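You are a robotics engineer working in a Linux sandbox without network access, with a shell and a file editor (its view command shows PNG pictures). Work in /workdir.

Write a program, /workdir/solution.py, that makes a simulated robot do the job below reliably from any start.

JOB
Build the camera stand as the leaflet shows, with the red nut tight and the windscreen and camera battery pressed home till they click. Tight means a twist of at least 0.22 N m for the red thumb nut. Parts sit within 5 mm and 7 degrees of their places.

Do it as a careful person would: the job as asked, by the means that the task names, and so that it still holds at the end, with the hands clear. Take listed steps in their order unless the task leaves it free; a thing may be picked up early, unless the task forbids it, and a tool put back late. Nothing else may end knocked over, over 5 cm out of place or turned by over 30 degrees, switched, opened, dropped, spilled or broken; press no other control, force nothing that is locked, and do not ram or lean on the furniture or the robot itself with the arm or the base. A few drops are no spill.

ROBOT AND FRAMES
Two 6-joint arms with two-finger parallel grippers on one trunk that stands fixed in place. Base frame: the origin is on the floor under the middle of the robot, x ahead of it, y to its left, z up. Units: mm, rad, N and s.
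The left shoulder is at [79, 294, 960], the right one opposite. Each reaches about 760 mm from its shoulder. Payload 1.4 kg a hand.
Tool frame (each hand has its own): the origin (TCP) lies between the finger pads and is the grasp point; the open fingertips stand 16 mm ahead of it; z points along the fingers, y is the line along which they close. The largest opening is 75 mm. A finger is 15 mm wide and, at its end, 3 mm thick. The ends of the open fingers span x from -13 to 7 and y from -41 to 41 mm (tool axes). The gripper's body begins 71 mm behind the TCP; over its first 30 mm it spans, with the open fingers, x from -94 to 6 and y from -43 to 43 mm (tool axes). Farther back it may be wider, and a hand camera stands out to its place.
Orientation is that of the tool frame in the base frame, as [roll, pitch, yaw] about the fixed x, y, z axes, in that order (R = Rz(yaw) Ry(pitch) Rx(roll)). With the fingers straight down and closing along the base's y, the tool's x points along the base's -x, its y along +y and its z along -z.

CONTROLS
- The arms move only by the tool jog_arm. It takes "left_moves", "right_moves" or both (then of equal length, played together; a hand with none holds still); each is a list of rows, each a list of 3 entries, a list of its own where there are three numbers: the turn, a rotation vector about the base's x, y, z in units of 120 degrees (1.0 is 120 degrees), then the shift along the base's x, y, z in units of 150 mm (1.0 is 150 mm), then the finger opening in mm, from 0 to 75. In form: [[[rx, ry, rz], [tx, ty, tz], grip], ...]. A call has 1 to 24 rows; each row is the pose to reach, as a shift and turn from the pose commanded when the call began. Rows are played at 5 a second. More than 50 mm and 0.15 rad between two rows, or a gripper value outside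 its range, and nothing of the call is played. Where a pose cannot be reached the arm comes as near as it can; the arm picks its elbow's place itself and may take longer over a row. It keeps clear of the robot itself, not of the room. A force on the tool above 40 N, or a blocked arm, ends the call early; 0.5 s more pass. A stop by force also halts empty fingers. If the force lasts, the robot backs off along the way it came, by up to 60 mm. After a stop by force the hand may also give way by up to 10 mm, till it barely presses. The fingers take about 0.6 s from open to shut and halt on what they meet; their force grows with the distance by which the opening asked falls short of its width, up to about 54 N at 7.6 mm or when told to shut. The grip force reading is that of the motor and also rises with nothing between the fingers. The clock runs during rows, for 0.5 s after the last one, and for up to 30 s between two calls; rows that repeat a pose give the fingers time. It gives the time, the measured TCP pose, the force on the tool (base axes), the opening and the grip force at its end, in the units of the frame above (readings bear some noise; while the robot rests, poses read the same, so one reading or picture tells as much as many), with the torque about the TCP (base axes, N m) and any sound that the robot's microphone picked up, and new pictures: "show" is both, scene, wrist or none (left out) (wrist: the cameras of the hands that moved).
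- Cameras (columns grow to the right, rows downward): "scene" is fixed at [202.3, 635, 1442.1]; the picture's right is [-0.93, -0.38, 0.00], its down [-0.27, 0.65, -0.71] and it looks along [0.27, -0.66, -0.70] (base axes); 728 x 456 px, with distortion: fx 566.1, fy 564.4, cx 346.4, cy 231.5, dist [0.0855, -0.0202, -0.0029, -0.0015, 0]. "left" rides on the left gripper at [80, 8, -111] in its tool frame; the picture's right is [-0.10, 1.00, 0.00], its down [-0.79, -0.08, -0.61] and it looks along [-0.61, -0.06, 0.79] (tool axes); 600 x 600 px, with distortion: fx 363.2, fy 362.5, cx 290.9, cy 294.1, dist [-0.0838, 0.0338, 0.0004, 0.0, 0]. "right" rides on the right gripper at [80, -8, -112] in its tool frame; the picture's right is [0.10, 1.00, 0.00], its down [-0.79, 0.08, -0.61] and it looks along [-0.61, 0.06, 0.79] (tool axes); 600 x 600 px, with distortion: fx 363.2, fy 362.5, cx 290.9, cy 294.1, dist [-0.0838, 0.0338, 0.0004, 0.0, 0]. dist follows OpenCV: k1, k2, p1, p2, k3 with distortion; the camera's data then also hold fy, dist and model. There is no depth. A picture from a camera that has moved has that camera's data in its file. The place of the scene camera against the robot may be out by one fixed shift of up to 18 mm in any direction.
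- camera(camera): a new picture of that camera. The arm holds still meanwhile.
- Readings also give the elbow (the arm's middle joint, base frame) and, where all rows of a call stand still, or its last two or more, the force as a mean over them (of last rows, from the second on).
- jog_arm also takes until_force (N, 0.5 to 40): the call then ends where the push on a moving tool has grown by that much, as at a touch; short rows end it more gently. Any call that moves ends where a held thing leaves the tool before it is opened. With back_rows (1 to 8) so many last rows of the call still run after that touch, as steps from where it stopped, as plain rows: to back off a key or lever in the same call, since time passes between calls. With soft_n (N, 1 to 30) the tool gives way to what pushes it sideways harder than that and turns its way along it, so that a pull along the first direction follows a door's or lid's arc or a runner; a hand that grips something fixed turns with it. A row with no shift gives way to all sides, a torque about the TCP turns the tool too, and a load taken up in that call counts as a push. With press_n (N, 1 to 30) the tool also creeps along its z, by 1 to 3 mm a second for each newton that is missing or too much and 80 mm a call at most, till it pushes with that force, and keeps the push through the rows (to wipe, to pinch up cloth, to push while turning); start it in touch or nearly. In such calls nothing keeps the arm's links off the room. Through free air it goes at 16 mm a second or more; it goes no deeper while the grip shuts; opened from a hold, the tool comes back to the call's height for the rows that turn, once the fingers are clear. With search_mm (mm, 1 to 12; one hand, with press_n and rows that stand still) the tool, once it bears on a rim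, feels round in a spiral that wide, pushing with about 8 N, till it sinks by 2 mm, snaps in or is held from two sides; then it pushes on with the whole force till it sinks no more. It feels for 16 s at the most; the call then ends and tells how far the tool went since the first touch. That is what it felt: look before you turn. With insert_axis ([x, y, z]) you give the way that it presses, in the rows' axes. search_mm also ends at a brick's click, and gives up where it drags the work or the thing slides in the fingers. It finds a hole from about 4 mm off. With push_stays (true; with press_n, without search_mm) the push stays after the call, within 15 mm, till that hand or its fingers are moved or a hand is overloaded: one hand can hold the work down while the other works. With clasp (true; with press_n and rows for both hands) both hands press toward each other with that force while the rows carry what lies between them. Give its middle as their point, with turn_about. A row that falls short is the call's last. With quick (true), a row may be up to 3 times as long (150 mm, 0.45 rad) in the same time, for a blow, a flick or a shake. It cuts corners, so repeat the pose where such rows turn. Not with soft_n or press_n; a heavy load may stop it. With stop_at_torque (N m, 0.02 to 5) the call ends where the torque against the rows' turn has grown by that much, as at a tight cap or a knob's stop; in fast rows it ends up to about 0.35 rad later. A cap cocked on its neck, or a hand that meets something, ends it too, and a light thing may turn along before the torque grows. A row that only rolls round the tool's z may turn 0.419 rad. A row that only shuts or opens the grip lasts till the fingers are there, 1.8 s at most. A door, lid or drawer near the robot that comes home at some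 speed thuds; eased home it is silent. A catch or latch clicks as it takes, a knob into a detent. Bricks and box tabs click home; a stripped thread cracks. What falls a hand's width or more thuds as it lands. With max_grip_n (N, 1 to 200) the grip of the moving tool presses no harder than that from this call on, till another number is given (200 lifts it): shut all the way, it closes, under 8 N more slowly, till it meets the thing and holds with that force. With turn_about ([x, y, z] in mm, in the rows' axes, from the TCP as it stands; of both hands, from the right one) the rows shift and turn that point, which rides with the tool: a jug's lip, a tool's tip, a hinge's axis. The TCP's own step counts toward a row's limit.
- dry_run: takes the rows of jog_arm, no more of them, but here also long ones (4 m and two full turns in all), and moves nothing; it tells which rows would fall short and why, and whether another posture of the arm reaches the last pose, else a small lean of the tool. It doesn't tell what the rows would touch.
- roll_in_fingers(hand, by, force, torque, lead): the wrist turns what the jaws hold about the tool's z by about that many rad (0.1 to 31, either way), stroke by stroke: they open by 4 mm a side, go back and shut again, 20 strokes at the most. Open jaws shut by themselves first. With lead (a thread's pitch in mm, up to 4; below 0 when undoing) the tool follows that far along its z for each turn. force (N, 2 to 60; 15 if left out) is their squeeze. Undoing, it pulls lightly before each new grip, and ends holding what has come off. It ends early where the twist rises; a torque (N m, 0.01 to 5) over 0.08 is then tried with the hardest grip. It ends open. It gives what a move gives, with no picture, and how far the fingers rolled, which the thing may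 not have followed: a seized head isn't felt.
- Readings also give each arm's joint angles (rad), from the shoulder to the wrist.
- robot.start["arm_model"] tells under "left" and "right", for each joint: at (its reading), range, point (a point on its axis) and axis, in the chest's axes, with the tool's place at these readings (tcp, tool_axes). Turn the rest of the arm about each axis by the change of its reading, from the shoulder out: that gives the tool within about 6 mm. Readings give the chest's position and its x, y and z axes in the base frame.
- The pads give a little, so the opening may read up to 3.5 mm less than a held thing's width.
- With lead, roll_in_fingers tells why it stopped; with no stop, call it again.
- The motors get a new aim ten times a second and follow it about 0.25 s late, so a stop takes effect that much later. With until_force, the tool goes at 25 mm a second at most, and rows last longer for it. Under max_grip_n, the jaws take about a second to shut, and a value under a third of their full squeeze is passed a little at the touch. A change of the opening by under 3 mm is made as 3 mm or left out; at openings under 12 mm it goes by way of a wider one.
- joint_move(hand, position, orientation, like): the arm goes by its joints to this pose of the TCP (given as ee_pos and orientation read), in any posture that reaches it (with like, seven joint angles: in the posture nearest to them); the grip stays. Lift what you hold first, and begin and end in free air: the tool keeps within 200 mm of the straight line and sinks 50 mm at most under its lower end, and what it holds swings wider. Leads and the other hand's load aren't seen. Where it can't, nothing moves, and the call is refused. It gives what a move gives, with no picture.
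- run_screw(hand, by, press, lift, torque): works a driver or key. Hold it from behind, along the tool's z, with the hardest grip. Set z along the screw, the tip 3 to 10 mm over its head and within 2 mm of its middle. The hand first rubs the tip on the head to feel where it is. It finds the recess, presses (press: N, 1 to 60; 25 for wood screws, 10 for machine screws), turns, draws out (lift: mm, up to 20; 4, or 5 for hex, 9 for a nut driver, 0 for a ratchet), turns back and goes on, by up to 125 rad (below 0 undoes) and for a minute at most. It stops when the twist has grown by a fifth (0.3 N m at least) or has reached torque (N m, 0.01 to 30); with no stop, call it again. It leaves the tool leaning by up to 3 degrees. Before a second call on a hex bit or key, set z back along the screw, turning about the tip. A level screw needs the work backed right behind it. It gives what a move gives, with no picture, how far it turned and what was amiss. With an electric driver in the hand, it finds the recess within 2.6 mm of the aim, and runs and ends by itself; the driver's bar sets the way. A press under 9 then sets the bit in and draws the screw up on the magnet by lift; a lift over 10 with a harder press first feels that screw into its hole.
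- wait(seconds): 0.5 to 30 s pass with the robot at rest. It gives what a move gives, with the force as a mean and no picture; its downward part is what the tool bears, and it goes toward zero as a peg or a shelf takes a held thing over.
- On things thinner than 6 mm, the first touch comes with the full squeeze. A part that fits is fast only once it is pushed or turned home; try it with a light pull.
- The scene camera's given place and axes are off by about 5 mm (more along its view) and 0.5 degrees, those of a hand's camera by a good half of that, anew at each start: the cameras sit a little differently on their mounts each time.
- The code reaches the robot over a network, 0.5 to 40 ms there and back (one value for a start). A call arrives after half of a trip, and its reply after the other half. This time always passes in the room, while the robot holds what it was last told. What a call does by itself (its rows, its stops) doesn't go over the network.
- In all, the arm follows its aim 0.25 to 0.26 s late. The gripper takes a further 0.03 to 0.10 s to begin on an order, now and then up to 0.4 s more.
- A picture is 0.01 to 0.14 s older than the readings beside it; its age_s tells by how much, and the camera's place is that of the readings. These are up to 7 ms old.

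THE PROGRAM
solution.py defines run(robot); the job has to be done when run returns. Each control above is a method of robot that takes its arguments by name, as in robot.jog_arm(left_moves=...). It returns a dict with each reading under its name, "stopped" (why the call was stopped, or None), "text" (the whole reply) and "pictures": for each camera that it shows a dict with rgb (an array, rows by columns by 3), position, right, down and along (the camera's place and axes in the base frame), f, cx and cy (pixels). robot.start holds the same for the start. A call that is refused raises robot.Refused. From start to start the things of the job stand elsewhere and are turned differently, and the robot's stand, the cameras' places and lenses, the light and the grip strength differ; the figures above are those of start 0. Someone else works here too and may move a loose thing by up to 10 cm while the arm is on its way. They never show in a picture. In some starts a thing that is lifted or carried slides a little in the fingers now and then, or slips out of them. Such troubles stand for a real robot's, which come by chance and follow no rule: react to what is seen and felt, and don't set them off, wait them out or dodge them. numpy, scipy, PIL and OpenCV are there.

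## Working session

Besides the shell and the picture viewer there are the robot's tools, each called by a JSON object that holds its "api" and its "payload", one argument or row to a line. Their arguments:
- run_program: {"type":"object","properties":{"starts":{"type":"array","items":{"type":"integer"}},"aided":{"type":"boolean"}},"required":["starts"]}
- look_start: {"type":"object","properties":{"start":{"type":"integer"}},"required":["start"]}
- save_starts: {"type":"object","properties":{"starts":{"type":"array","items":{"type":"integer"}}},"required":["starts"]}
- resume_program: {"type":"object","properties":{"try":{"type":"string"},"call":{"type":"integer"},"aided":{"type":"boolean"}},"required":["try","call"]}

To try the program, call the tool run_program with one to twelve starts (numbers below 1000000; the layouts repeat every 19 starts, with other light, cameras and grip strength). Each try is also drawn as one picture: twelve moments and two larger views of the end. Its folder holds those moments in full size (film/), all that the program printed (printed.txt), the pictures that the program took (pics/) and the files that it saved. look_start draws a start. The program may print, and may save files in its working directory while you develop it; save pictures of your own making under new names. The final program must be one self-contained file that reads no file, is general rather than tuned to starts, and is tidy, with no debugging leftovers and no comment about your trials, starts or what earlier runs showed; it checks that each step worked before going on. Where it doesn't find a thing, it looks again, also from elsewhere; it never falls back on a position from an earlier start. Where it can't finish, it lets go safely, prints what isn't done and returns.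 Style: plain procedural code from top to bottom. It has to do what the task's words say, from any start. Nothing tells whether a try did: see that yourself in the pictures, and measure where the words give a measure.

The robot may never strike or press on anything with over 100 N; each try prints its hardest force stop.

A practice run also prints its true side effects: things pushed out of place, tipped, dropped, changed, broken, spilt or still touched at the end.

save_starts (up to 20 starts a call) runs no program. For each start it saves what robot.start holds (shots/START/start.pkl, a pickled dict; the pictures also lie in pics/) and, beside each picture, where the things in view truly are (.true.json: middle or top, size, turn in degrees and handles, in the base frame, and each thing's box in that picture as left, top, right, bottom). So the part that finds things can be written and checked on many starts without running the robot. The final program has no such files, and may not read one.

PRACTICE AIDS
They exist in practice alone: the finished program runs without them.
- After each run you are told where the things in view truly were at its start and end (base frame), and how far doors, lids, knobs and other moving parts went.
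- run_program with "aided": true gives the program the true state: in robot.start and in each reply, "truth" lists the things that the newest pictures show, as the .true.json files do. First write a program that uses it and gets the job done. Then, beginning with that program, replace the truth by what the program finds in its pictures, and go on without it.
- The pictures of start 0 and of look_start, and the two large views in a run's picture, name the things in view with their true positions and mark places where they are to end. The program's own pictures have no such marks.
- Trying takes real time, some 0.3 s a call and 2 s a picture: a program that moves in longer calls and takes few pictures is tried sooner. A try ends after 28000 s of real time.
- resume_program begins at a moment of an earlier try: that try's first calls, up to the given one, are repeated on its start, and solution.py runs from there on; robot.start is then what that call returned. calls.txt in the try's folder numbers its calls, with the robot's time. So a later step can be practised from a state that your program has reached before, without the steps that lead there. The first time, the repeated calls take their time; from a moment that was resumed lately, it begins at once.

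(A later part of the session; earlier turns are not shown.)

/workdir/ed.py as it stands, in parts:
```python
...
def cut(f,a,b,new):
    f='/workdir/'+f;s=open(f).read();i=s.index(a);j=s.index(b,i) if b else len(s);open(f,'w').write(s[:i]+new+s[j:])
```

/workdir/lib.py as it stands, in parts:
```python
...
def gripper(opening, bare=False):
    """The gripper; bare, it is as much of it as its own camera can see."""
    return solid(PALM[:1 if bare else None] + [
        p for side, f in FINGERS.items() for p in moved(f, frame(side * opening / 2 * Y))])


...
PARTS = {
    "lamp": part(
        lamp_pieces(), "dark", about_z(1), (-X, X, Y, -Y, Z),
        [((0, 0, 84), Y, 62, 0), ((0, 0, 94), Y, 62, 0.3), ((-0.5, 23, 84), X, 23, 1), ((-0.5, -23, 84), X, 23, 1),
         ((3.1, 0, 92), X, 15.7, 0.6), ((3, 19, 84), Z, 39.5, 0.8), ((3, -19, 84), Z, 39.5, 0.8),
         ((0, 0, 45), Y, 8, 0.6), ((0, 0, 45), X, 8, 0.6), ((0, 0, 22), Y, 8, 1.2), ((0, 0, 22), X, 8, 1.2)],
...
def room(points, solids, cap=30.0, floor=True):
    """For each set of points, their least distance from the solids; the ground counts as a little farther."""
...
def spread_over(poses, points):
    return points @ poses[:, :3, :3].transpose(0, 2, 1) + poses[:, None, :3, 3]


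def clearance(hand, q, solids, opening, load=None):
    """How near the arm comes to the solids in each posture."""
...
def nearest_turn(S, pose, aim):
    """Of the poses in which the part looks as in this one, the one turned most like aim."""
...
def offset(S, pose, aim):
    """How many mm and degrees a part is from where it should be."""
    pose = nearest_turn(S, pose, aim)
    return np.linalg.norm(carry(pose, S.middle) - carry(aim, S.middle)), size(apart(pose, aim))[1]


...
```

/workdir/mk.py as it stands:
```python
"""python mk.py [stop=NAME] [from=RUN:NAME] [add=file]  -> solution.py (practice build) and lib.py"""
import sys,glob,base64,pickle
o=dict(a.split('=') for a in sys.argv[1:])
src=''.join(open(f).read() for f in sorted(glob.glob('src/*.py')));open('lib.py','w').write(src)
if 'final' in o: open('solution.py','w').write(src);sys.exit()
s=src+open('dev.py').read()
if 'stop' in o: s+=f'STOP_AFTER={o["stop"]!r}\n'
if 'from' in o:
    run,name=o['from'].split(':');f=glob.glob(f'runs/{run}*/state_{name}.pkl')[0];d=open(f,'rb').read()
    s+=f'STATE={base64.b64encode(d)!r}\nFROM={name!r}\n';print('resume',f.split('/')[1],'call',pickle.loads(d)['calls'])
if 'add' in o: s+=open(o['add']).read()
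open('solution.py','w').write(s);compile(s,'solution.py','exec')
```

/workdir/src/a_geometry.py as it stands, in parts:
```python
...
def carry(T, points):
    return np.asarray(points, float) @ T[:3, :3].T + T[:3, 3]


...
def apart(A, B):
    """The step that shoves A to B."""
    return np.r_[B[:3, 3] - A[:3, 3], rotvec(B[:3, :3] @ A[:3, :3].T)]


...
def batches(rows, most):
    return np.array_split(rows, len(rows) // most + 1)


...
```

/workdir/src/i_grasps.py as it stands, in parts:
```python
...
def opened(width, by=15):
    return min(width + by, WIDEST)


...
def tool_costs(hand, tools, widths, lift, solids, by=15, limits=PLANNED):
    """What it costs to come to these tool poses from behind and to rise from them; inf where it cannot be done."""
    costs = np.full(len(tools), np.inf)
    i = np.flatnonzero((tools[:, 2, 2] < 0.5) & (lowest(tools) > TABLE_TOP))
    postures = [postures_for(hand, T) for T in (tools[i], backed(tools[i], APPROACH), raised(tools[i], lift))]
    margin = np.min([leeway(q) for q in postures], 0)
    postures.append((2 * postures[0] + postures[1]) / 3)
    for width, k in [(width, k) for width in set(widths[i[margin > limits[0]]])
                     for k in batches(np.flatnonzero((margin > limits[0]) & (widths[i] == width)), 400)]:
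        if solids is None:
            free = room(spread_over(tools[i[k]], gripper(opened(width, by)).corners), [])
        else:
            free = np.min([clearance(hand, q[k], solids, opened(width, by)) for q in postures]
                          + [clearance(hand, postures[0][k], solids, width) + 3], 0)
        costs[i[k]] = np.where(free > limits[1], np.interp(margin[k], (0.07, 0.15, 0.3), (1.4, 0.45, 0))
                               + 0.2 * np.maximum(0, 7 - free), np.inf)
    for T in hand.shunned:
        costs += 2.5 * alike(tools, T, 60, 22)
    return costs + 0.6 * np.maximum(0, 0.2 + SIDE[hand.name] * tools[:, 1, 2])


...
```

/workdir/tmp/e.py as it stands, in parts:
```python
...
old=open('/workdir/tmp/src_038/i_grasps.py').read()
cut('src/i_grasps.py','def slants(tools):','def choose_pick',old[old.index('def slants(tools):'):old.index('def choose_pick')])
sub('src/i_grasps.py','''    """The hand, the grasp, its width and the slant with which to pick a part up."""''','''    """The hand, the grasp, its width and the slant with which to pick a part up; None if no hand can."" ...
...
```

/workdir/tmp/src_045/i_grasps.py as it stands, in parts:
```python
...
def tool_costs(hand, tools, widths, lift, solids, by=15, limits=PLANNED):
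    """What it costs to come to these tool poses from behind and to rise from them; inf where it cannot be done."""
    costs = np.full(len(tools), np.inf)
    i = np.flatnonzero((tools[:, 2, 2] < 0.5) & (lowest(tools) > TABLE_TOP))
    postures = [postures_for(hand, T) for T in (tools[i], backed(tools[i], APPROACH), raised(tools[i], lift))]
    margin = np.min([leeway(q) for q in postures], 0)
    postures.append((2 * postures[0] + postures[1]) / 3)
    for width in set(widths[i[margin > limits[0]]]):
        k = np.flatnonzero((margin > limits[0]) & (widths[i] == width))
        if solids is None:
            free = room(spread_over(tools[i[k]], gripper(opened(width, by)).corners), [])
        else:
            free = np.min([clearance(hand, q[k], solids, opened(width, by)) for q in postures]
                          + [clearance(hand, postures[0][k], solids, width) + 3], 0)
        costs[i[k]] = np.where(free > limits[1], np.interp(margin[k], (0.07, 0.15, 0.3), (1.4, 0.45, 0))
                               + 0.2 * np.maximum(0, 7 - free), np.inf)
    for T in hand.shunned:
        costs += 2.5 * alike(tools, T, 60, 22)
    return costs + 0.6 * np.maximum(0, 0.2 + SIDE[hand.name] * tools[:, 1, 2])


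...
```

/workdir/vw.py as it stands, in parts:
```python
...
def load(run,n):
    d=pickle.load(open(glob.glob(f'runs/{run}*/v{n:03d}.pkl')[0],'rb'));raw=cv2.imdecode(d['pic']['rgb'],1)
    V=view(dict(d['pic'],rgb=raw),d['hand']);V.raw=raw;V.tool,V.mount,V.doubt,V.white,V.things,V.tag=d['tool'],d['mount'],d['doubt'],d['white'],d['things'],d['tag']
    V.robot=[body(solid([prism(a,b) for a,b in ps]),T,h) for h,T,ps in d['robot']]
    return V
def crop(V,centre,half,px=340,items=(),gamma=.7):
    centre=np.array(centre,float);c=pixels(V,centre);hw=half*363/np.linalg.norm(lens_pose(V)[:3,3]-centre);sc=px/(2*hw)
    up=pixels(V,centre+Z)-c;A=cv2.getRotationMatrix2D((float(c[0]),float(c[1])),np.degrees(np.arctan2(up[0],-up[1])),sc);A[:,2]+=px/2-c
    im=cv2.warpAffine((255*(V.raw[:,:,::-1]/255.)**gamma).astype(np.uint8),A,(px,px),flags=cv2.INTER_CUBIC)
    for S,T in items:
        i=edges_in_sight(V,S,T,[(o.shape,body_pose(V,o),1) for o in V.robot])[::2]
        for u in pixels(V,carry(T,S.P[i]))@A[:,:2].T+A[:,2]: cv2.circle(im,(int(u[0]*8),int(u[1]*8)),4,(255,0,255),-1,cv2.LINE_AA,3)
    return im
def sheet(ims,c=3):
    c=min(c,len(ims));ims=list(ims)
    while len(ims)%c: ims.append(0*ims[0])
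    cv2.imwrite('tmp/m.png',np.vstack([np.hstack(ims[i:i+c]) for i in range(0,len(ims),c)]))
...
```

```bash
cd /workdir && python - <<'E'
from ed import *
cut('src/i_grasps.py','    for width, k in [(width, k)','    for T in hand.shunned:','''    for width in set(widths[i[margin > limits[0]]]):
        for k in batches(np.flatnonzero((margin > limits[0]) & (widths[i] == width)), 400):
            if solids is None:
                free = room(spread_over(tools[i[k]], gripper(opened(width, by)).corners), [])
            else:
                free = np.min([clearance(hand, q[k], solids, opened(width, by)) for q in postures]
                              + [clearance(hand, postures[0][k], solids, width) + 3], 0)
            costs[i[k]] = np.where(free > limits[1], np.interp(margin[k], (0.07, 0.15, 0.3), (1.4, 0.45, 0))
                                   + 0.2 * np.maximum(0, 7 - free), np.inf)
''')
E
python mk.py
grep -A22 "take microphone" runs/046_start118/log.txt | cut -c1-190; echo; grep -A60 "put_in battery" runs/046_start121/log.txt | cut -c1-190
```

```text
[91 204s] take microphone right w16.0 slant[0. 0. 0.]0 p[ 118.  -270.8   59.4] tilt60 az15 grasp [-2.3  0.  59.4] [ 0.9  0.  -0.5]
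[93 209s] o033 r kit0.84 (0.7 1.0 0.9|0.1 -0.1 0.1) microphone 0.93/154 (-0.1 0.0 -0.1|0.2 -0.2 0.2)
[98 216s] o034 r kit0.82 (-0.0 -0.4 -0.3|-0.1 -0.0 -0.1) microphone 0.82/137 (0.0 -0.1 0.0|-0.4 -0.2 -0.0)
[98 216s] put_in microphone p[ 58.7 -77.   66.5] tilt54 az14
[102 223s] o036 r kit0.84 (-0.4 0.4 0.0|-0.0 -0.1 0.2) l kit0.86 (0.7 1.6 0.2|-0.2 0.1 0.4) microphone 0.76/258 (-0.1 -0.0 -0.1|-0.1 0.2 -0.0)
[102 223s] misfit 31.4 (11.2 3.0 -17.8|2.2 -6.7 0.0) F [-2.2 -1.7  0.3]
[105 231s] home_in 3 (-1.2 -1.1 -1.5|-0.1 -0.1 -0.1)
[107 231s] o038 r kit0.81 (0.8 -0.7 0.0|0.0 -0.1 -0.1) l kit0.88 (0.3 1.0 -0.1|-0.0 0.0 0.2) microphone 0.80/254 (-0.1 0.1 0.0|0.1 0.2 -0.1)
[107 231s] misfit 31.4 (-1.7 -0.7 0.3|0.4 0.6 -0.0) F [ 1.  -0.4  2.3]
[110 239s] home_in 3 (-0.6 -0.5 -1.8|-0.0 0.1 -0.3)
[112 239s] o040 r kit0.83 (0.1 -0.2 -0.1|-0.0 -0.0 0.0) l kit0.88 (0.2 0.6 -0.0|-0.0 -0.0 0.1) microphone 0.83/252 (0.2 -0.0 -0.1|-0.0 -0.2 0.0)
[112 239s] misfit 31.4 (-0.9 -0.4 -1.2|-0.2 1.2 0.0) F [0.  0.2 1.9]
[117 248s]   lean 2 tip [ 71.3 -74.1  16.2] F [-5.4 -3.1 10.9]
[118 250s]   lean 4 tip [ 70.7 -73.2  16.7] F [1.9 2.1 0.5]
[119 252s]   lean 6 tip [ 69.6 -73.1  16.3] F [4.6 3.2 0.9]
[120 254s]   lean 8 tip [ 68.3 -73.6  15.2] F [1.8 0.9 3.9]
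[121 256s]   lean 8 tip [ 66.1 -73.1  13.1] F [ 2.1 -0.2  7.4]
[123 260s] sink 11 reached 4.6 (5.6 0.9 7.5|0.3 -2.7 -1.1) F [-13.   -7.6  10.3]
[125 260s] o042 r kit0.83 (-0.5 1.0 1.0|0.0 -0.2 0.1) l kit0.89 (-0.2 -0.0 0.0|-0.0 0.0 0.1) microphone 0.82/179 (-1.7 0.1 1.3|0.0 3.5 -0.2)
[125 260s] misfit 0 (-0.3 0.8 -9.3|1.9 -5.1 -0.0) F [-13.   -7.6  10.3]
[125 260s] let_go F [-13.   -7.6  10.3] slack (-3.4 0.8 -3.0|0.4 0.5 0.6)
[129 263s] o044 r kit0.83 (0.0 -1.5 -1.9|-0.1 0.2 -0.0) l kit0.86 (0.0 0.1 -0.1|-0.0 -0.0 0.1) microphone 0.86/321 (0.1 0.0 0.0|0.0 -0.1 0.1)
[129 263s] DONE microphone offset 2.2 mm 0.5 deg

[369 852s] put_in battery p[-37.2   1.  229.9] tilt70 az1
[374 864s] o108 r kit0.00 (-1.8 1.9 -0.2|0.1 0.1 0.3) l kit0.80 (0.8 1.8 -0.2|0.1 -0.0 0.2) camera 0.87/565 (-0.1 -0.4 0.0|-0.2 0.0 -0.1) battery 0.94/158 (-1.8 0.1 2.0|0.0 1.6 0.3)
[374 864s] misfit 24 (2.6 -1.1 -12.5|-0.5 -6.5 -0.5) F [1.2 3.2 0.1]
[376 870s] home_in 2 (0.0 0.2 0.3|0.1 -0.5 -0.1)
[378 870s] o110 r kit0.00 (-0.6 0.3 0.1|-0.0 0.0 0.1) l kit0.80 (0.3 1.1 0.1|-0.0 -0.0 0.1) camera 0.88/363 (0.1 -0.3 -0.2|-0.1 -0.2 0.0) battery 0.87/155 (0.1 0.0 0.2|0.1 -0.4 0.0)
[378 870s] misfit 24 (-0.6 -0.2 -1.0|0.0 3.6 -0.0) F [-0.8 -2.3  0.8]
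[381 878s] home_in 3 (-0.2 0.6 -1.1|0.1 0.3 0.2)
[383 878s] o112 r kit0.00 (-1.6 1.2 -0.3|-0.0 0.1 0.2) l kit0.82 (0.2 0.7 0.0|-0.0 0.0 0.1) camera 0.91/351 (0.1 -0.2 -0.2|-0.1 -0.2 0.0) battery 0.90/157 (-0.2 -0.1 0.8|0.0 -0.5 0.2)
[383 878s] misfit 24 (1.0 0.1 -0.8|0.1 -1.9 0.0) F [-1.1  0.2  1.3]
[386 884s]   lean 2 tip [-18.2   2.8 208.4] F [-1.5 -0.4  6.1]
[387 885s]   lean 4 tip [-19.2   2.8 208.2] F [-1.9 -0.9  2.7]
[388 887s]   lean 4 tip [-21.3   2.4 202.9] F [-2.1 -5.4  2.9]
[389 888s]   lean 6 tip [-20.4   2.7 202. ] F [-0.7  2.3  8.2]
[390 890s]   lean 8 tip [-20.9   3.  201.1] F [-0.4  1.8  9. ]
[391 892s]   lean 10 tip [-20.8   3.1 200.5] F [-0.6  1.  10.8]
[392 894s]   lean 12 tip [-22.2   2.4 199.2] F [-1.4 -3.3 10.8]
[393 895s]   lean 14 tip [-22.4   2.1 198.2] F [-1.7 -2.4 13.1]
[394 897s]   lean 16 tip [-22.6   1.5 197.3] F [-0.9 -1.5 14.5]
[395 899s]   lean 18 tip [-23.2   1.4 196.6] F [-0.9 -1.2 16.5]
[396 900s]   lean 20 tip [-23.4   0.3 194.9] F [-1.9 -2.  18.2]
[397 902s]   lean 22 tip [-24.2  -0.6 193.4] F [-0.7 -1.7 18.8]
[398 904s]   lean 24 tip [-24.8  -1.2 192.3] F [ 0.2  0.6 21.2]
[399 906s]   lean 26 tip [-25.7  -1.7 190.7] F [ 0.  -1.3 19.8]
[400 908s]   lean 26 tip [-26.8  -2.5 186.8] F [ 1.9  2.5 22.6]
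[401 909s]   lean 28 tip [-26.9  -2.6 186.7] F [ 1.7  2.2 22.7]
[403 915s] sink 20 reached -12.3 (-0.2 0.2 1.8|0.7 1.4 -0.5) F [-3.7 -7.8  5.5]
[405 915s] o114 r kit0.00 (0.0 -0.2 0.9|0.1 -0.1 -0.1) l kit0.83 (0.4 0.6 -0.2|-0.1 0.0 0.1) camera 0.92/326 (-0.1 0.0 0.0|-0.0 0.2 0.1) battery 0.88/34 (-0.5 0.1 -0.2|-0.3 2.6 -0.4)
[405 915s] misfit 0 (-1.9 0.1 -2.7|-1.1 3.0 0.7) F [-3.7 -7.8  5.5]
[405 915s] let_go F [-3.7 -7.8  5.5] slack (-4.6 -2.9 -12.8|-2.3 2.5 1.4)
[409 919s] o116 r kit0.50 (-0.1 -0.3 -1.2|-0.2 0.1 0.0) l kit0.81 (0.2 0.4 0.2|-0.0 -0.0 0.0) camera 0.90/404 (-0.1 0.0 0.1|-0.1 0.2 0.3) battery 0.98/90 (0.3 -0.3 -0.5|0.2 -0.5 -0.1)
[409 919s] press_home battery
[413 929s] o117 l kit0.79 (1.0 0.9 0.4|-0.0 -0.1 0.2) camera 0.80/286 (-0.5 0.0 -0.4|0.3 0.9 -0.2) battery 0.97/87 (-0.6 1.0 0.8|0.5 0.6 0.1)
[414 931s] home_in 1 (0.0 -0.1 0.1|-0.1 -0.5 0.0)
[414 931s]   lean 2 tip [-23.7   2.2 239.2] F [ 6.  -2.7  1.4]
[415 933s]   lean 5 tip [-24.6   2.7 236.1] F [ 6.5 -3.1  5.5]
[416 935s]   lean 8 tip [-24.9   2.5 234.7] F [ 4.8 -2.5  9.7]
[417 936s]   lean 11 tip [-24.7   2.3 233.6] F [-1.   0.7  8.6]
[418 938s]    > jog_arm left {} F [-5.9, 1.6, 4.9] T [-0.08, -0.1, -0.01] w 0.0 38.9 | ['heard: snap']
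[421 941s] o118 l kit0.82 (0.0 -0.2 0.4|-0.1 -0.0 -0.0) camera 0.81/263 (-0.2 0.0 0.0|0.1 0.2 -0.0) battery 0.91/81 (-0.0 0.4 0.2|0.2 -0.1 0.3)
[421 941s] TROUBLE mount:2504 mount:2355 Trouble('the battery does not sit in its place')
[421 941s] STATE battery1 421
[425 946s] hunt battery
[427 948s]   look_at v119 left [-21.1   0.1 213.7] kit 0.81
[427 948s]   adopt battery [-22.2   1.1 215.3] up [ 0.1 -0.   1. ] 0.96 0.67 77 [79]
[429 952s]   look_at v120 left [-23.2   5.  217.5] kit 0.82
[429 952s]   adopt battery [-20.7   0.4 213.9] up [ 0.1 -0.   1. ] 0.95 0.78 148 [127]
[429 952s] DONE battery offset 0.6 mm 6.5 deg
[430 958s] STATE end 430
[430 958s] END real 894 s
```

```bash
cd /workdir && grep -h "DONE battery" runs/046*/log.txt runs/045*/log.txt runs/037*/log.txt | awk '{printf "%s/%s ", $6,$8}'; echo; python - <<'E'
from vw import *
ims=[]
for n in (116,118,119,120):
    V=load('046_start121',n);T=V.things['battery'][2];C=V.things['camera'][2];S=PARTS['battery']
    ims.append(crop(V,carry(C,np.array([0,0,58.])),32,300))
    print(n,np.degrees(apart(C@S.seat,nearest_turn(S,T,C@S.seat))[3:]),C[2,:3])
for n in (116,118,119,120):
    V=load('046_start121',n);C=V.things['camera'][2]
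    ims.append(crop(V,carry(C,np.array([0,0,58.])),32,300,[(S,C@S.seat)]))
sheet(ims,4)
E
```

```text
1.2/0.3 1.6/2.3 0.9/1.3 0.9/1.2 0.7/1.0 1.3/2.0 0.6/6.5 1.0/2.3 1.2/2.5 2.0/1.6 1.2/1.4 1.2/1.0 0.7/1.3 3.3/2.2 0.3/1.9 1.4/1.7 0.4/2.4 1.5/1.6 1.1/0.7 1.5/1.9 0.7/1.9 2.4/4.0 1.8/0.6 1.3/1.4 0.6/1.6 3.2/5.2 1.7/2.0 
116 [ 0.41 -0.22  0.65] [ 0.02 -0.01  1.  ]
118 [ 0.01 -2.23 -0.05] [-0.    0.01  1.  ]Traceback (most recent call last):
  File "<stdin>", line 4, in <module>
KeyError: 'battery'
```

View /workdir/tmp/m.png

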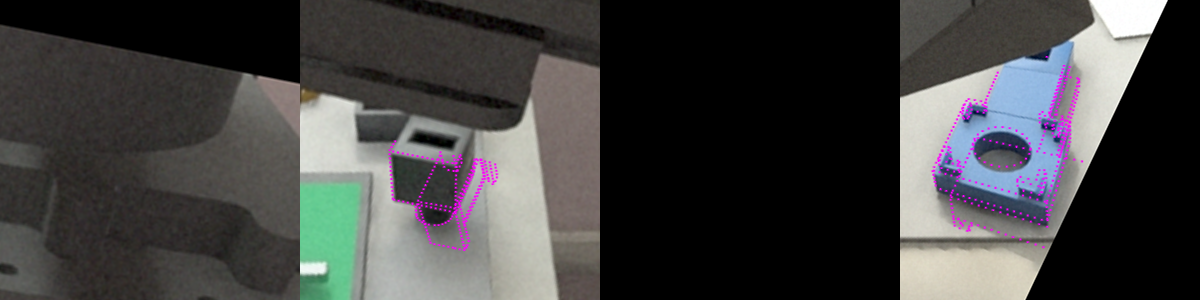

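```bash
cd /workdir && python - <<'E'
from vw import *
ims=[];S=PARTS['battery'];Vs=[load('046_start121',n) for n in (116,117,118,119,120)]
for V in Vs:
    C=V.things['camera'][2];ims.append(crop(V,carry(C,np.array([0,0,58.])),32,240))
    if 'battery' in V.things: T=V.things['battery'][2];s=apart(C@S.seat,nearest_turn(S,T,C@S.seat));print(s[:3],np.degrees(s[3:]),C[:3,3],C[2,:3],offset(S,T,C@S.seat))
for V in Vs:
    C=V.things['camera'][2];ims.append(crop(V,carry(C,np.array([0,0,58.])),32,240,[(S,C@S.seat)]))
sheet(ims,5)
E
```

```text
[-0.43 -0.65  3.  ] [ 0.41 -0.22  0.65] [-20.18   0.75 159.64] [ 0.02 -0.01  1.  ] (np.float64(3.1369068935656053), np.float64(0.7969854769716649))
[-1.32  2.23  6.46] [ 0.65 -1.21 -0.64] [-21.03   0.74 157.94] [0.01 0.01 1.  ] (np.float64(6.970368385138232), np.float64(1.516275263945154))
[-1.54  3.44  3.01] [ 0.01 -2.23 -0.05] [-21.31   0.78 158.17] [-0.    0.01  1.  ] (np.float64(5.06065855302768), np.float64(2.2340790132972272))
[0.93 0.56 1.75] [-1.53 -7.09 -0.71] [-21.31   0.78 158.17] [-0.    0.01  1.  ] (np.float64(2.21183130410734), np.float64(7.283750514858936))
```

View /workdir/tmp/m.png

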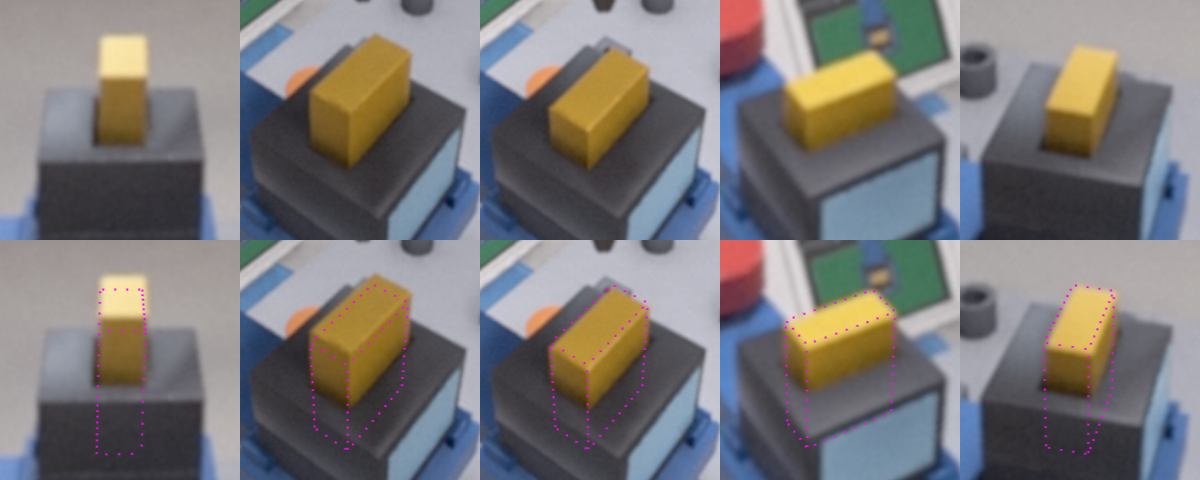

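```bash
cd /workdir && python mk.py && rm -rf runs/0{0,1,2}*/pics runs/0{0,1,2}*/film 2>/dev/null; df -h /workdir | tail -1; (while sleep 5; do ps -eo rss,args | grep -v grep | grep -i python | sort -rn | head -1 | awk '{print int($1/1024)}'; free -m | awk '/Mem/{print "used",$3}'; done > tmp/memlog.txt 2>&1 & echo $! > tmp/memlog.pid)
```

```text
/dev/vda        252G   15G   67G  18% /
```

{"api": "run_program", "payload": {
  "starts": [126,127,128,129,130,131,132,133,134,135,136,137]
}}

```text
start 126: the program ran to its end; ended at 1003 s after 423 calls; force stops 0; side effects: none; picture: runs/047_start126/film.png
truly, at the start (base frame, mm): silver post middle [503.0, 225.0, 839.0], turned -90.0 degrees; blue camera arm middle [398.0, 335.0, 755.0], turned 9.0 degrees; black camera middle [246.0, -10.0, 774.0], turned -141.0 degrees; small lamp middle [508.0, -55.0, 776.0], turned -30.0 degrees; white diffuser middle [428.0, -205.0, 770.0], turned -90.0 degrees; silver microphone middle [518.0, -220.0, 789.0], turned -90.0 degrees; red thumb nut middle [279.0, 202.0, 756.0], turned 75.0 degrees; yellow camera battery middle [263.0, -133.0, 751.0], turned -70.0 degrees; orange windscreen middle [226.0, -71.0, 757.0], turned -137.0 degrees; stand plate middle [398.0, 50.0, 767.0], turned -90.0 degrees; grey kit board middle [408.0, 50.0, 755.0], turned -90.0 degrees; stand leaflet middle [698.0, 11.0, 873.0], turned -88.0 degrees
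truly, at the end (base frame, mm): silver post middle [459.0, 50.0, 847.0], turned -90.0 degrees; blue camera arm middle [413.0, 50.0, 923.0], turned -91.0 degrees; black camera middle [377.0, 51.0, 933.0], turned -91.0 degrees; small lamp middle [459.0, 126.0, 805.0], turned -92.0 degrees; white diffuser middle [453.0, 126.0, 845.0], turned -93.0 degrees; silver microphone middle [460.0, -26.0, 797.0], turned -83.0 degrees; red thumb nut middle [457.0, 50.0, 939.0], turned 69.0 degrees; yellow camera battery middle [377.0, 51.0, 960.0], turned -91.0 degrees; orange windscreen middle [460.0, -26.0, 836.0], turned 149.0 degrees
[26] the right hand did not get hold of the lamp
The camera stand is built.

start 127: the program ran to its end; ended at 870 s after 395 calls; force stops 0; side effects: none; picture: runs/047_start127/film.png
truly, at the start (base frame, mm): silver post middle [603.0, 125.0, 839.0], turned -90.0 degrees; blue camera arm middle [464.0, 147.0, 755.0], turned -103.0 degrees; black camera middle [354.0, -7.0, 774.0], turned -121.0 degrees; small lamp middle [567.0, -206.0, 756.0], turned -175.0 degrees; white diffuser middle [528.0, -305.0, 770.0], turned -90.0 degrees; silver microphone middle [618.0, -320.0, 789.0], turned -90.0 degrees; red thumb nut middle [330.0, -142.0, 754.0], turned 84.0 degrees; yellow camera battery middle [448.0, -375.0, 748.0], turned 73.0 degrees; orange windscreen middle [468.0, -191.0, 759.0], turned -13.0 degrees; stand plate middle [498.0, -50.0, 767.0], turned -90.0 degrees; grey kit board middle [508.0, -50.0, 755.0], turned -90.0 degrees
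truly, at the end (base frame, mm): silver post middle [559.0, -50.0, 847.0], turned -90.0 degrees; blue camera arm middle [513.0, -50.0, 923.0], turned -91.0 degrees; black camera middle [477.0, -50.0, 933.0], turned -91.0 degrees; small lamp middle [559.0, 26.0, 805.0], turned -90.0 degrees; white diffuser middle [553.0, 26.0, 845.0], turned -89.0 degrees; silver microphone middle [560.0, -126.0, 797.0], turned -88.0 degrees; red thumb nut middle [557.0, -50.0, 939.0], turned -21.0 degrees; yellow camera battery middle [477.0, -50.0, 959.0], turned 90.0 degrees; orange windscreen middle [560.0, -126.0, 836.0], turned -178.0 degrees
[239] the nut is not where it was
The camera stand is built.

start 128: the program ran to its end; ended at 989 s after 460 calls; force stops 0; side effects: none; picture: runs/047_start128/film.png
truly, at the start (base frame, mm): silver post middle [603.0, 275.0, 839.0], turned -90.0 degrees; blue camera arm middle [523.0, 285.0, 755.0], turned -179.0 degrees; black camera middle [364.0, 96.0, 774.0], turned -60.0 degrees; small lamp middle [564.0, -78.0, 757.0], turned -155.0 degrees; white diffuser middle [528.0, -155.0, 770.0], turned -90.0 degrees; silver microphone middle [618.0, -170.0, 789.0], turned -90.0 degrees; red thumb nut middle [345.0, 242.0, 756.0], turned 16.0 degrees; yellow camera battery middle [419.0, -192.0, 751.0], turned 81.0 degrees; orange windscreen middle [368.0, 170.0, 759.0], turned 129.0 degrees; stand plate middle [498.0, 100.0, 767.0], turned -90.0 degrees; grey kit board middle [508.0, 100.0, 755.0], turned -90.0 degrees
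truly, at the end (base frame, mm): silver post middle [559.0, 100.0, 847.0], turned -90.0 degrees; blue camera arm middle [513.0, 100.0, 923.0], turned -90.0 degrees; black camera middle [477.0, 100.0, 933.0], turned -90.0 degrees; small lamp middle [559.0, 176.0, 805.0], turned -90.0 degrees; white diffuser middle [552.0, 176.0, 845.0], turned -90.0 degrees; silver microphone middle [560.0, 24.0, 797.0], turned -85.0 degrees; red thumb nut middle [557.0, 100.0, 939.0], turned -39.0 degrees; yellow camera battery middle [477.0, 100.0, 959.0], turned 90.0 degrees; orange windscreen middle [560.0, 24.0, 836.0], turned 36.0 degrees
[259] the nut is not where it was
[358] the camera slipped out of the left hand
[375] the camera slipped out of the left hand
The camera stand is built.

start 129: the program ran to its end; ended at 996 s after 439 calls; force stops 0; side effects: none; picture: runs/047_start129/film.png
truly, at the start (base frame, mm): silver post middle [553.0, 225.0, 839.0], turned -90.0 degrees; blue camera arm middle [547.0, 338.0, 755.0], turned -91.0 degrees; black camera middle [358.0, -115.0, 776.0], turned -90.0 degrees; small lamp middle [589.0, -63.0, 757.0], turned -123.0 degrees; white diffuser middle [478.0, -205.0, 770.0], turned -90.0 degrees; silver microphone middle [568.0, -220.0, 789.0], turned -90.0 degrees; red thumb nut middle [453.0, 203.0, 756.0], turned 37.0 degrees; yellow camera battery middle [358.0, -306.0, 746.0], turned -145.0 degrees; orange windscreen middle [303.0, -38.0, 759.0], turned -49.0 degrees; stand plate middle [448.0, 50.0, 767.0], turned -90.0 degrees; grey kit board middle [458.0, 50.0, 755.0], turned -90.0 degrees
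truly, at the end (base frame, mm): silver post middle [509.0, 51.0, 847.0], turned -90.0 degrees; blue camera arm middle [463.0, 51.0, 923.0], turned -90.0 degrees; black camera middle [428.0, 51.0, 933.0], turned -90.0 degrees; small lamp middle [510.0, 126.0, 805.0], turned -90.0 degrees; silver microphone middle [510.0, -26.0, 797.0], turned -47.0 degrees; red thumb nut middle [507.0, 51.0, 939.0], turned 48.0 degrees; yellow camera battery middle [428.0, 52.0, 960.0], turned -91.0 degrees; orange windscreen middle [510.0, -26.0, 836.0], turned 44.0 degrees
[345] the camera slipped out of the right hand
The camera stand is built.

start 130: the program ran to its end; ended at 915 s after 402 calls; force stops 0; side effects: none; picture: runs/047_start130/film.png
truly, at the start (base frame, mm): silver post middle [553.0, 175.0, 839.0], turned -90.0 degrees; blue camera arm middle [547.0, 283.0, 755.0], turned 97.0 degrees; black camera middle [292.0, 21.0, 774.0], turned -178.0 degrees; small lamp middle [581.0, -177.0, 757.0], turned -176.0 degrees; white diffuser middle [478.0, -255.0, 770.0], turned -90.0 degrees; silver microphone middle [568.0, -270.0, 789.0], turned -90.0 degrees; red thumb nut middle [417.0, 138.0, 756.0], turned -88.0 degrees; yellow camera battery middle [426.0, -234.0, 751.0], turned -35.0 degrees; orange windscreen middle [401.0, -142.0, 759.0], turned -19.0 degrees; stand plate middle [448.0, 0.0, 767.0], turned -90.0 degrees; grey kit board middle [458.0, 0.0, 755.0], turned -90.0 degrees
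truly, at the end (base frame, mm): silver post middle [509.0, 0.0, 847.0], turned -90.0 degrees; blue camera arm middle [463.0, 1.0, 923.0], turned -91.0 degrees; black camera middle [427.0, 1.0, 933.0], turned -92.0 degrees; small lamp middle [510.0, 76.0, 805.0], turned -89.0 degrees; white diffuser middle [503.0, 76.0, 845.0], turned -89.0 degrees; silver microphone middle [510.0, -76.0, 797.0], turned -86.0 degrees; red thumb nut middle [507.0, 0.0, 939.0], turned -111.0 degrees; yellow camera battery middle [427.0, 1.0, 959.0], turned -91.0 degrees; orange windscreen middle [510.0, -76.0, 836.0], turned 174.0 degrees
The camera stand is built.

start 131: the program ran to its end; ended at 980 s after 422 calls; force stops 0; side effects: none; picture: runs/047_start131/film.png
truly, at the start (base frame, mm): silver post middle [553.0, 125.0, 839.0], turned -90.0 degrees; blue camera arm middle [497.0, 185.0, 755.0], turned 0.0 degrees; black camera middle [289.0, 42.0, 774.0], turned 11.0 degrees; small lamp middle [578.0, -230.0, 757.0], turned 177.0 degrees; white diffuser middle [478.0, -305.0, 770.0], turned -90.0 degrees; silver microphone middle [568.0, -320.0, 789.0], turned -90.0 degrees; red thumb nut middle [302.0, 101.0, 756.0], turned -36.0 degrees; yellow camera battery middle [565.0, -387.0, 746.0], turned 90.0 degrees; orange windscreen middle [459.0, -222.0, 759.0], turned 148.0 degrees; stand plate middle [448.0, -50.0, 767.0], turned -90.0 degrees; grey kit board middle [458.0, -50.0, 755.0], turned -90.0 degrees
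truly, at the end (base frame, mm): silver post middle [509.0, -50.0, 847.0], turned -90.0 degrees; blue camera arm middle [463.0, -49.0, 923.0], turned -91.0 degrees; black camera middle [428.0, -48.0, 933.0], turned -91.0 degrees; small lamp middle [509.0, 26.0, 805.0], turned -90.0 degrees; white diffuser middle [502.0, 26.0, 845.0], turned -90.0 degrees; silver microphone middle [510.0, -126.0, 797.0], turned -90.0 degrees; red thumb nut middle [507.0, -50.0, 939.0], turned -10.0 degrees; yellow camera battery middle [427.0, -48.0, 959.0], turned -91.0 degrees; orange windscreen middle [510.0, -126.0, 836.0], turned 23.0 degrees
The camera stand is built.

start 132: the program ran to its end; ended at 1072 s after 441 calls; force stops 0; side effects: none; picture: runs/047_start132/film.png
truly, at the start (base frame, mm): silver post middle [603.0, 175.0, 839.0], turned -90.0 degrees; blue camera arm middle [504.0, 239.0, 755.0], turned 155.0 degrees; black camera middle [372.0, -71.0, 774.0], turned -18.0 degrees; small lamp middle [638.0, 65.0, 757.0], turned -23.0 degrees; white diffuser middle [528.0, -255.0, 770.0], turned -90.0 degrees; silver microphone middle [618.0, -270.0, 789.0], turned -90.0 degrees; red thumb nut middle [542.0, 138.0, 756.0], turned -102.0 degrees; yellow camera battery middle [478.0, -209.0, 751.0], turned 34.0 degrees; orange windscreen middle [361.0, -173.0, 759.0], turned 150.0 degrees
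truly, at the end (base frame, mm): silver post middle [559.0, 0.0, 847.0], turned -90.0 degrees; blue camera arm middle [513.0, 0.0, 917.0], turned 90.0 degrees; black camera middle [477.0, -1.0, 933.0], turned -94.0 degrees; small lamp middle [560.0, 76.0, 805.0], turned -91.0 degrees; white diffuser middle [554.0, 77.0, 845.0], turned -91.0 degrees; silver microphone middle [560.0, -76.0, 797.0], turned -73.0 degrees; red thumb nut middle [558.0, 0.0, 939.0], turned -98.0 degrees; yellow camera battery middle [477.0, -1.0, 959.0], turned 87.0 degrees; orange windscreen middle [560.0, -76.0, 836.0], turned 60.0 degrees
The camera stand is built.

start 133: the program ran to its end; ended at 967 s after 408 calls; force stops 0; side effects: none; picture: runs/047_start133/film.png
truly, at the start (base frame, mm): silver post middle [603.0, 175.0, 839.0], turned -90.0 degrees; blue camera arm middle [507.0, 303.0, 755.0], turned -9.0 degrees; black camera middle [357.0, 54.0, 774.0], turned 93.0 degrees; small lamp middle [638.0, -52.0, 757.0], turned 3.0 degrees; white diffuser middle [528.0, -255.0, 770.0], turned -90.0 degrees; silver microphone middle [618.0, -270.0, 789.0], turned -90.0 degrees; red thumb nut middle [419.0, 189.0, 756.0], turned -26.0 degrees; yellow camera battery middle [569.0, -352.0, 746.0], turned -163.0 degrees; orange windscreen middle [337.0, -110.0, 760.0], turned -77.0 degrees; stand plate middle [498.0, 0.0, 767.0], turned -90.0 degrees; grey kit board middle [508.0, 0.0, 755.0], turned -90.0 degrees
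truly, at the end (base frame, mm): silver post middle [559.0, 0.0, 847.0], turned -90.0 degrees; blue camera arm middle [513.0, 0.0, 923.0], turned -90.0 degrees; black camera middle [477.0, -1.0, 933.0], turned -90.0 degrees; small lamp middle [560.0, 76.0, 805.0], turned -90.0 degrees; white diffuser middle [553.0, 76.0, 845.0], turned -90.0 degrees; silver microphone middle [560.0, -76.0, 797.0], turned -46.0 degrees; red thumb nut middle [557.0, 0.0, 939.0], turned 2.0 degrees; yellow camera battery middle [477.0, -1.0, 959.0], turned 90.0 degrees; orange windscreen middle [560.0, -76.0, 836.0], turned 153.0 degrees
[333] the camera slipped out of the left hand
The camera stand is built.

start 134: the program ran to its end; ended at 891 s after 389 calls; force stops 0; side effects: none; picture: runs/047_start134/film.png
truly, at the start (base frame, mm): silver post middle [553.0, 175.0, 839.0], turned -90.0 degrees; blue camera arm middle [508.0, 364.0, 753.0], turned -172.0 degrees; black camera middle [395.0, -182.0, 775.0], turned -6.0 degrees; small lamp middle [587.0, -120.0, 757.0], turned 35.0 degrees; white diffuser middle [478.0, -255.0, 770.0], turned -90.0 degrees; silver microphone middle [568.0, -270.0, 789.0], turned -90.0 degrees; red thumb nut middle [304.0, 15.0, 756.0], turned 109.0 degrees; yellow camera battery middle [455.0, -325.0, 748.0], turned -77.0 degrees; orange windscreen middle [314.0, -86.0, 759.0], turned -120.0 degrees; stand plate middle [448.0, 0.0, 767.0], turned -90.0 degrees; grey kit board middle [458.0, 0.0, 755.0], turned -90.0 degrees; stand leaflet middle [738.0, 0.0, 873.0], turned -90.0 degrees
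truly, at the end (base frame, mm): silver post middle [509.0, 0.0, 847.0], turned -90.0 degrees; blue camera arm middle [463.0, 1.0, 923.0], turned -91.0 degrees; black camera middle [428.0, 1.0, 933.0], turned -90.0 degrees; small lamp middle [510.0, 76.0, 805.0], turned -90.0 degrees; white diffuser middle [503.0, 76.0, 845.0], turned -90.0 degrees; silver microphone middle [510.0, -76.0, 797.0], turned -89.0 degrees; red thumb nut middle [507.0, 0.0, 939.0], turned 128.0 degrees; yellow camera battery middle [427.0, 1.0, 959.0], turned -90.0 degrees; orange windscreen middle [510.0, -76.0, 836.0], turned 84.0 degrees
[347] the right hand did not get hold of the battery
The camera stand is built.

start 135: the program ran to its end; ended at 893 s after 390 calls; force stops 0; side effects: none; picture: runs/047_start135/film.png
truly, at the start (base frame, mm): silver post middle [603.0, 275.0, 839.0], turned -90.0 degrees; blue camera arm middle [578.0, 376.0, 755.0], turned -173.0 degrees; black camera middle [363.0, -56.0, 774.0], turned -101.0 degrees; small lamp middle [635.0, -12.0, 757.0], turned -26.0 degrees; white diffuser middle [528.0, -155.0, 770.0], turned -90.0 degrees; silver microphone middle [618.0, -170.0, 789.0], turned -90.0 degrees; red thumb nut middle [357.0, 239.0, 756.0], turned -43.0 degrees; yellow camera battery middle [498.0, -289.0, 746.0], turned 54.0 degrees; orange windscreen middle [364.0, 110.0, 759.0], turned 1.0 degrees; stand plate middle [498.0, 100.0, 767.0], turned -90.0 degrees; grey kit board middle [508.0, 100.0, 755.0], turned -90.0 degrees
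truly, at the end (base frame, mm): silver post middle [559.0, 100.0, 847.0], turned -90.0 degrees; blue camera arm middle [513.0, 100.0, 923.0], turned -90.0 degrees; black camera middle [477.0, 100.0, 933.0], turned -90.0 degrees; small lamp middle [559.0, 176.0, 805.0], turned -89.0 degrees; white diffuser middle [552.0, 175.0, 845.0], turned -89.0 degrees; silver microphone middle [560.0, 24.0, 797.0], turned -60.0 degrees; red thumb nut middle [557.0, 100.0, 939.0], turned -39.0 degrees; yellow camera battery middle [477.0, 100.0, 960.0], turned 90.0 degrees; orange windscreen middle [560.0, 24.0, 836.0], turned 44.0 degrees
The camera stand is built.

start 136: the program ran to its end; ended at 976 s after 414 calls; force stops 0; side effects: none; picture: runs/047_start136/film.png
truly, at the start (base frame, mm): silver post middle [553.0, 275.0, 839.0], turned -90.0 degrees; blue camera arm middle [398.0, 380.0, 755.0], turned 92.0 degrees; black camera middle [392.0, -80.0, 775.0], turned 61.0 degrees; small lamp middle [569.0, 120.0, 757.0], turned 150.0 degrees; white diffuser middle [478.0, -155.0, 770.0], turned -90.0 degrees; silver microphone middle [568.0, -170.0, 789.0], turned -90.0 degrees; red thumb nut middle [427.0, 247.0, 756.0], turned 136.0 degrees; yellow camera battery middle [562.0, -276.0, 746.0], turned 118.0 degrees; orange windscreen middle [293.0, 59.0, 759.0], turned -147.0 degrees; stand plate middle [448.0, 100.0, 767.0], turned -90.0 degrees; grey kit board middle [458.0, 100.0, 755.0], turned -90.0 degrees; stand leaflet middle [751.0, 95.0, 873.0], turned -91.0 degrees
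truly, at the end (base frame, mm): silver post middle [509.0, 100.0, 847.0], turned -90.0 degrees; blue camera arm middle [463.0, 100.0, 923.0], turned -90.0 degrees; black camera middle [427.0, 100.0, 933.0], turned -90.0 degrees; small lamp middle [509.0, 176.0, 805.0], turned -88.0 degrees; white diffuser middle [503.0, 176.0, 845.0], turned -88.0 degrees; silver microphone middle [510.0, 24.0, 797.0], turned -90.0 degrees; red thumb nut middle [507.0, 100.0, 939.0], turned 115.0 degrees; yellow camera battery middle [427.0, 100.0, 959.0], turned -90.0 degrees; orange windscreen middle [510.0, 24.0, 836.0], turned -179.0 degrees; stand plate middle [448.0, 100.0, 767.0], turned -90.0 degrees; grey kit board middle [458.0, 100.0, 755.0], turned -90.0 degrees
[372] the battery slipped out of the right hand
The camera stand is built.

start 137: the program ran to its end; ended at 870 s after 385 calls; force stops 0; side effects: none; picture: runs/047_start137/film.png
truly, at the start (base frame, mm): silver post middle [553.0, 225.0, 839.0], turned -90.0 degrees; blue camera arm middle [476.0, 265.0, 755.0], turned -12.0 degrees; black camera middle [305.0, 123.0, 774.0], turned 52.0 degrees; small lamp middle [570.0, -60.0, 757.0], turned 79.0 degrees; white diffuser middle [478.0, -205.0, 770.0], turned -90.0 degrees; silver microphone middle [568.0, -220.0, 789.0], turned -90.0 degrees; red thumb nut middle [298.0, 224.0, 756.0], turned -122.0 degrees; yellow camera battery middle [376.0, -258.0, 751.0], turned 32.0 degrees; orange windscreen middle [326.0, -70.0, 759.0], turned -60.0 degrees; stand plate middle [448.0, 50.0, 767.0], turned -90.0 degrees; grey kit board middle [458.0, 50.0, 755.0], turned -90.0 degrees
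truly, at the end (base frame, mm): silver post middle [509.0, 50.0, 847.0], turned -90.0 degrees; blue camera arm middle [463.0, 50.0, 923.0], turned -90.0 degrees; black camera middle [427.0, 49.0, 933.0], turned -90.0 degrees; small lamp middle [509.0, 126.0, 805.0], turned -90.0 degrees; white diffuser middle [503.0, 126.0, 845.0], turned -90.0 degrees; silver microphone middle [510.0, -26.0, 797.0], turned -89.0 degrees; red thumb nut middle [507.0, 50.0, 939.0], turned -138.0 degrees; yellow camera battery middle [427.0, 49.0, 959.0], turned 90.0 degrees; orange windscreen middle [510.0, -26.0, 836.0], turned 43.0 degrees
The camera stand is built.
```

```bash
cd /workdir && kill $(cat tmp/memlog.pid); grep used tmp/memlog.txt | sort -k2 -n | tail -1; grep -v used tmp/memlog.txt | sort -n | tail -1; grep -E "adopt arm" runs/047_start132/log.txt | cut -c1-170; awk '/STATE arm/,/STATE nut/' runs/047_start132/log.txt | cut -c1-200
```

```text
used 3569
352
[17 41s]   adopt arm [  6.4 239.4   8.3] up [-0.  0. -1.] 0.97 0.61 614 [955, 905]
[224 488s] STATE arm 224
[224 488s] make_sure arm [955, 905] [1.0, -1.0] calls 0 changed False
[225 497s] take arm left w32.0 slant[0. 0. 0.]0 p[ -6.2 211.8  21.8] tilt1 az89 grasp [-15.    0.   -3.7] [0. 0. 1.]
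[228 506s] o073 l kit0.78 (1.3 -0.9 0.6|0.0 -0.3 -0.3) arm 0.99/341 (0.2 0.2 -0.7|0.2 -0.1 0.0)
[233 513s] o074 l kit0.76 (-0.5 -0.8 -0.6|0.1 0.1 -0.3) arm 0.96/198 (-0.1 -0.0 0.1|-0.1 -0.1 -0.0)
[233 513s] hand_over p[-101.5   45.3  107.5] tilt51 az-69
[236 522s] o075 l kit0.86 (-0.6 1.6 -1.1|0.1 0.3 0.3) arm 0.88/197 (-2.0 -0.0 0.4|-0.1 0.9 0.2)
[236 522s] take arm right w52.0 slant[0. 0. 0.]0 p[-92.8  -9.6 146.7] tilt55 az99 grasp [-82.6   0.    9.7] [ 1.   0.  -0.3]
[238 527s] o076 r kit0.88 (-0.8 0.5 0.1|0.0 0.0 0.1) arm 0.68/358 (0.1 -0.3 -0.1|-0.3 -0.2 -0.0)
[246 540s] o077 r kit0.86 (0.4 -0.6 0.2|-0.0 0.0 -0.1) arm 0.77/401 (0.0 0.0 0.0|0.0 0.1 -0.0)
[246 540s] put_in arm p[-20.7  -0.8 179.1] tilt76 az0
[251 553s] o079 r kit0.00 (-0.7 0.9 0.7|0.1 -0.0 0.1) l kit0.82 (0.1 1.3 -0.7|-0.0 0.2 0.2) post 0.92/545 (-0.1 -0.1 -0.1|-0.0 0.0 -0.1) arm 0.78/768 (0.0 -0.0 0.0|0.0 0.1 -0.0)
[251 553s] misfit 33 (2.7 -0.1 -12.0|0.2 -0.6 -0.7) F [-0.6 -0.3  1.4]
[254 561s] home_in 3 (0.2 0.1 -1.1|0.1 -0.0 0.1)
[256 561s] o081 r kit0.00 (-0.4 0.0 0.2|-0.0 0.0 0.0) l kit0.82 (0.2 0.7 -0.0|-0.0 0.0 0.0) post 0.93/525 (0.0 -0.1 0.1|-0.1 -0.0 0.1) arm 0.77/783 (-0.0 -0.0 0.1|0.0 0.1 -0.0)
[256 561s] misfit 33 (0.2 0.6 -1.0|-0.1 -0.0 -0.1) F [-0.7  0.3  2.5]
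[259 568s] sink 3 reached 0.2 (0.3 -0.8 -0.0|0.2 -0.1 0.1) F [-0.2 -0.2  2.2]
[261 568s] o083 r kit0.00 (-0.4 0.6 -0.2|-0.0 0.0 0.1) l kit0.84 (0.1 0.3 0.1|0.0 -0.0 0.0) post 0.97/358 (-0.1 -0.1 0.1|-0.1 0.0 -0.1) arm 0.73/727 (-0.0 0.0 0.0|0.0 0.0 -0.0)
[261 568s] misfit 0 (-0.0 0.4 0.2|-0.2 0.4 -0.6) F [-0.2 -0.2  2.2]
[261 568s] let_go F [-0.2 -0.2  2.2] slack (0.5 0.7 -0.0|0.1 -0.4 0.1)
[265 572s] o085 r kit0.00 (-0.1 -0.4 -0.4|-0.1 0.1 -0.0) l kit0.84 (0.1 0.2 -0.0|-0.0 0.0 0.0) post 0.98/356 (0.1 0.0 0.1|-0.0 -0.1 0.0) arm 0.70/915 (-0.1 0.1 0.1|0.0 -0.0 0.1)
[265 572s] DONE arm offset 2.5 mm 3.8 deg
[265 572s] STATE nut 265
```

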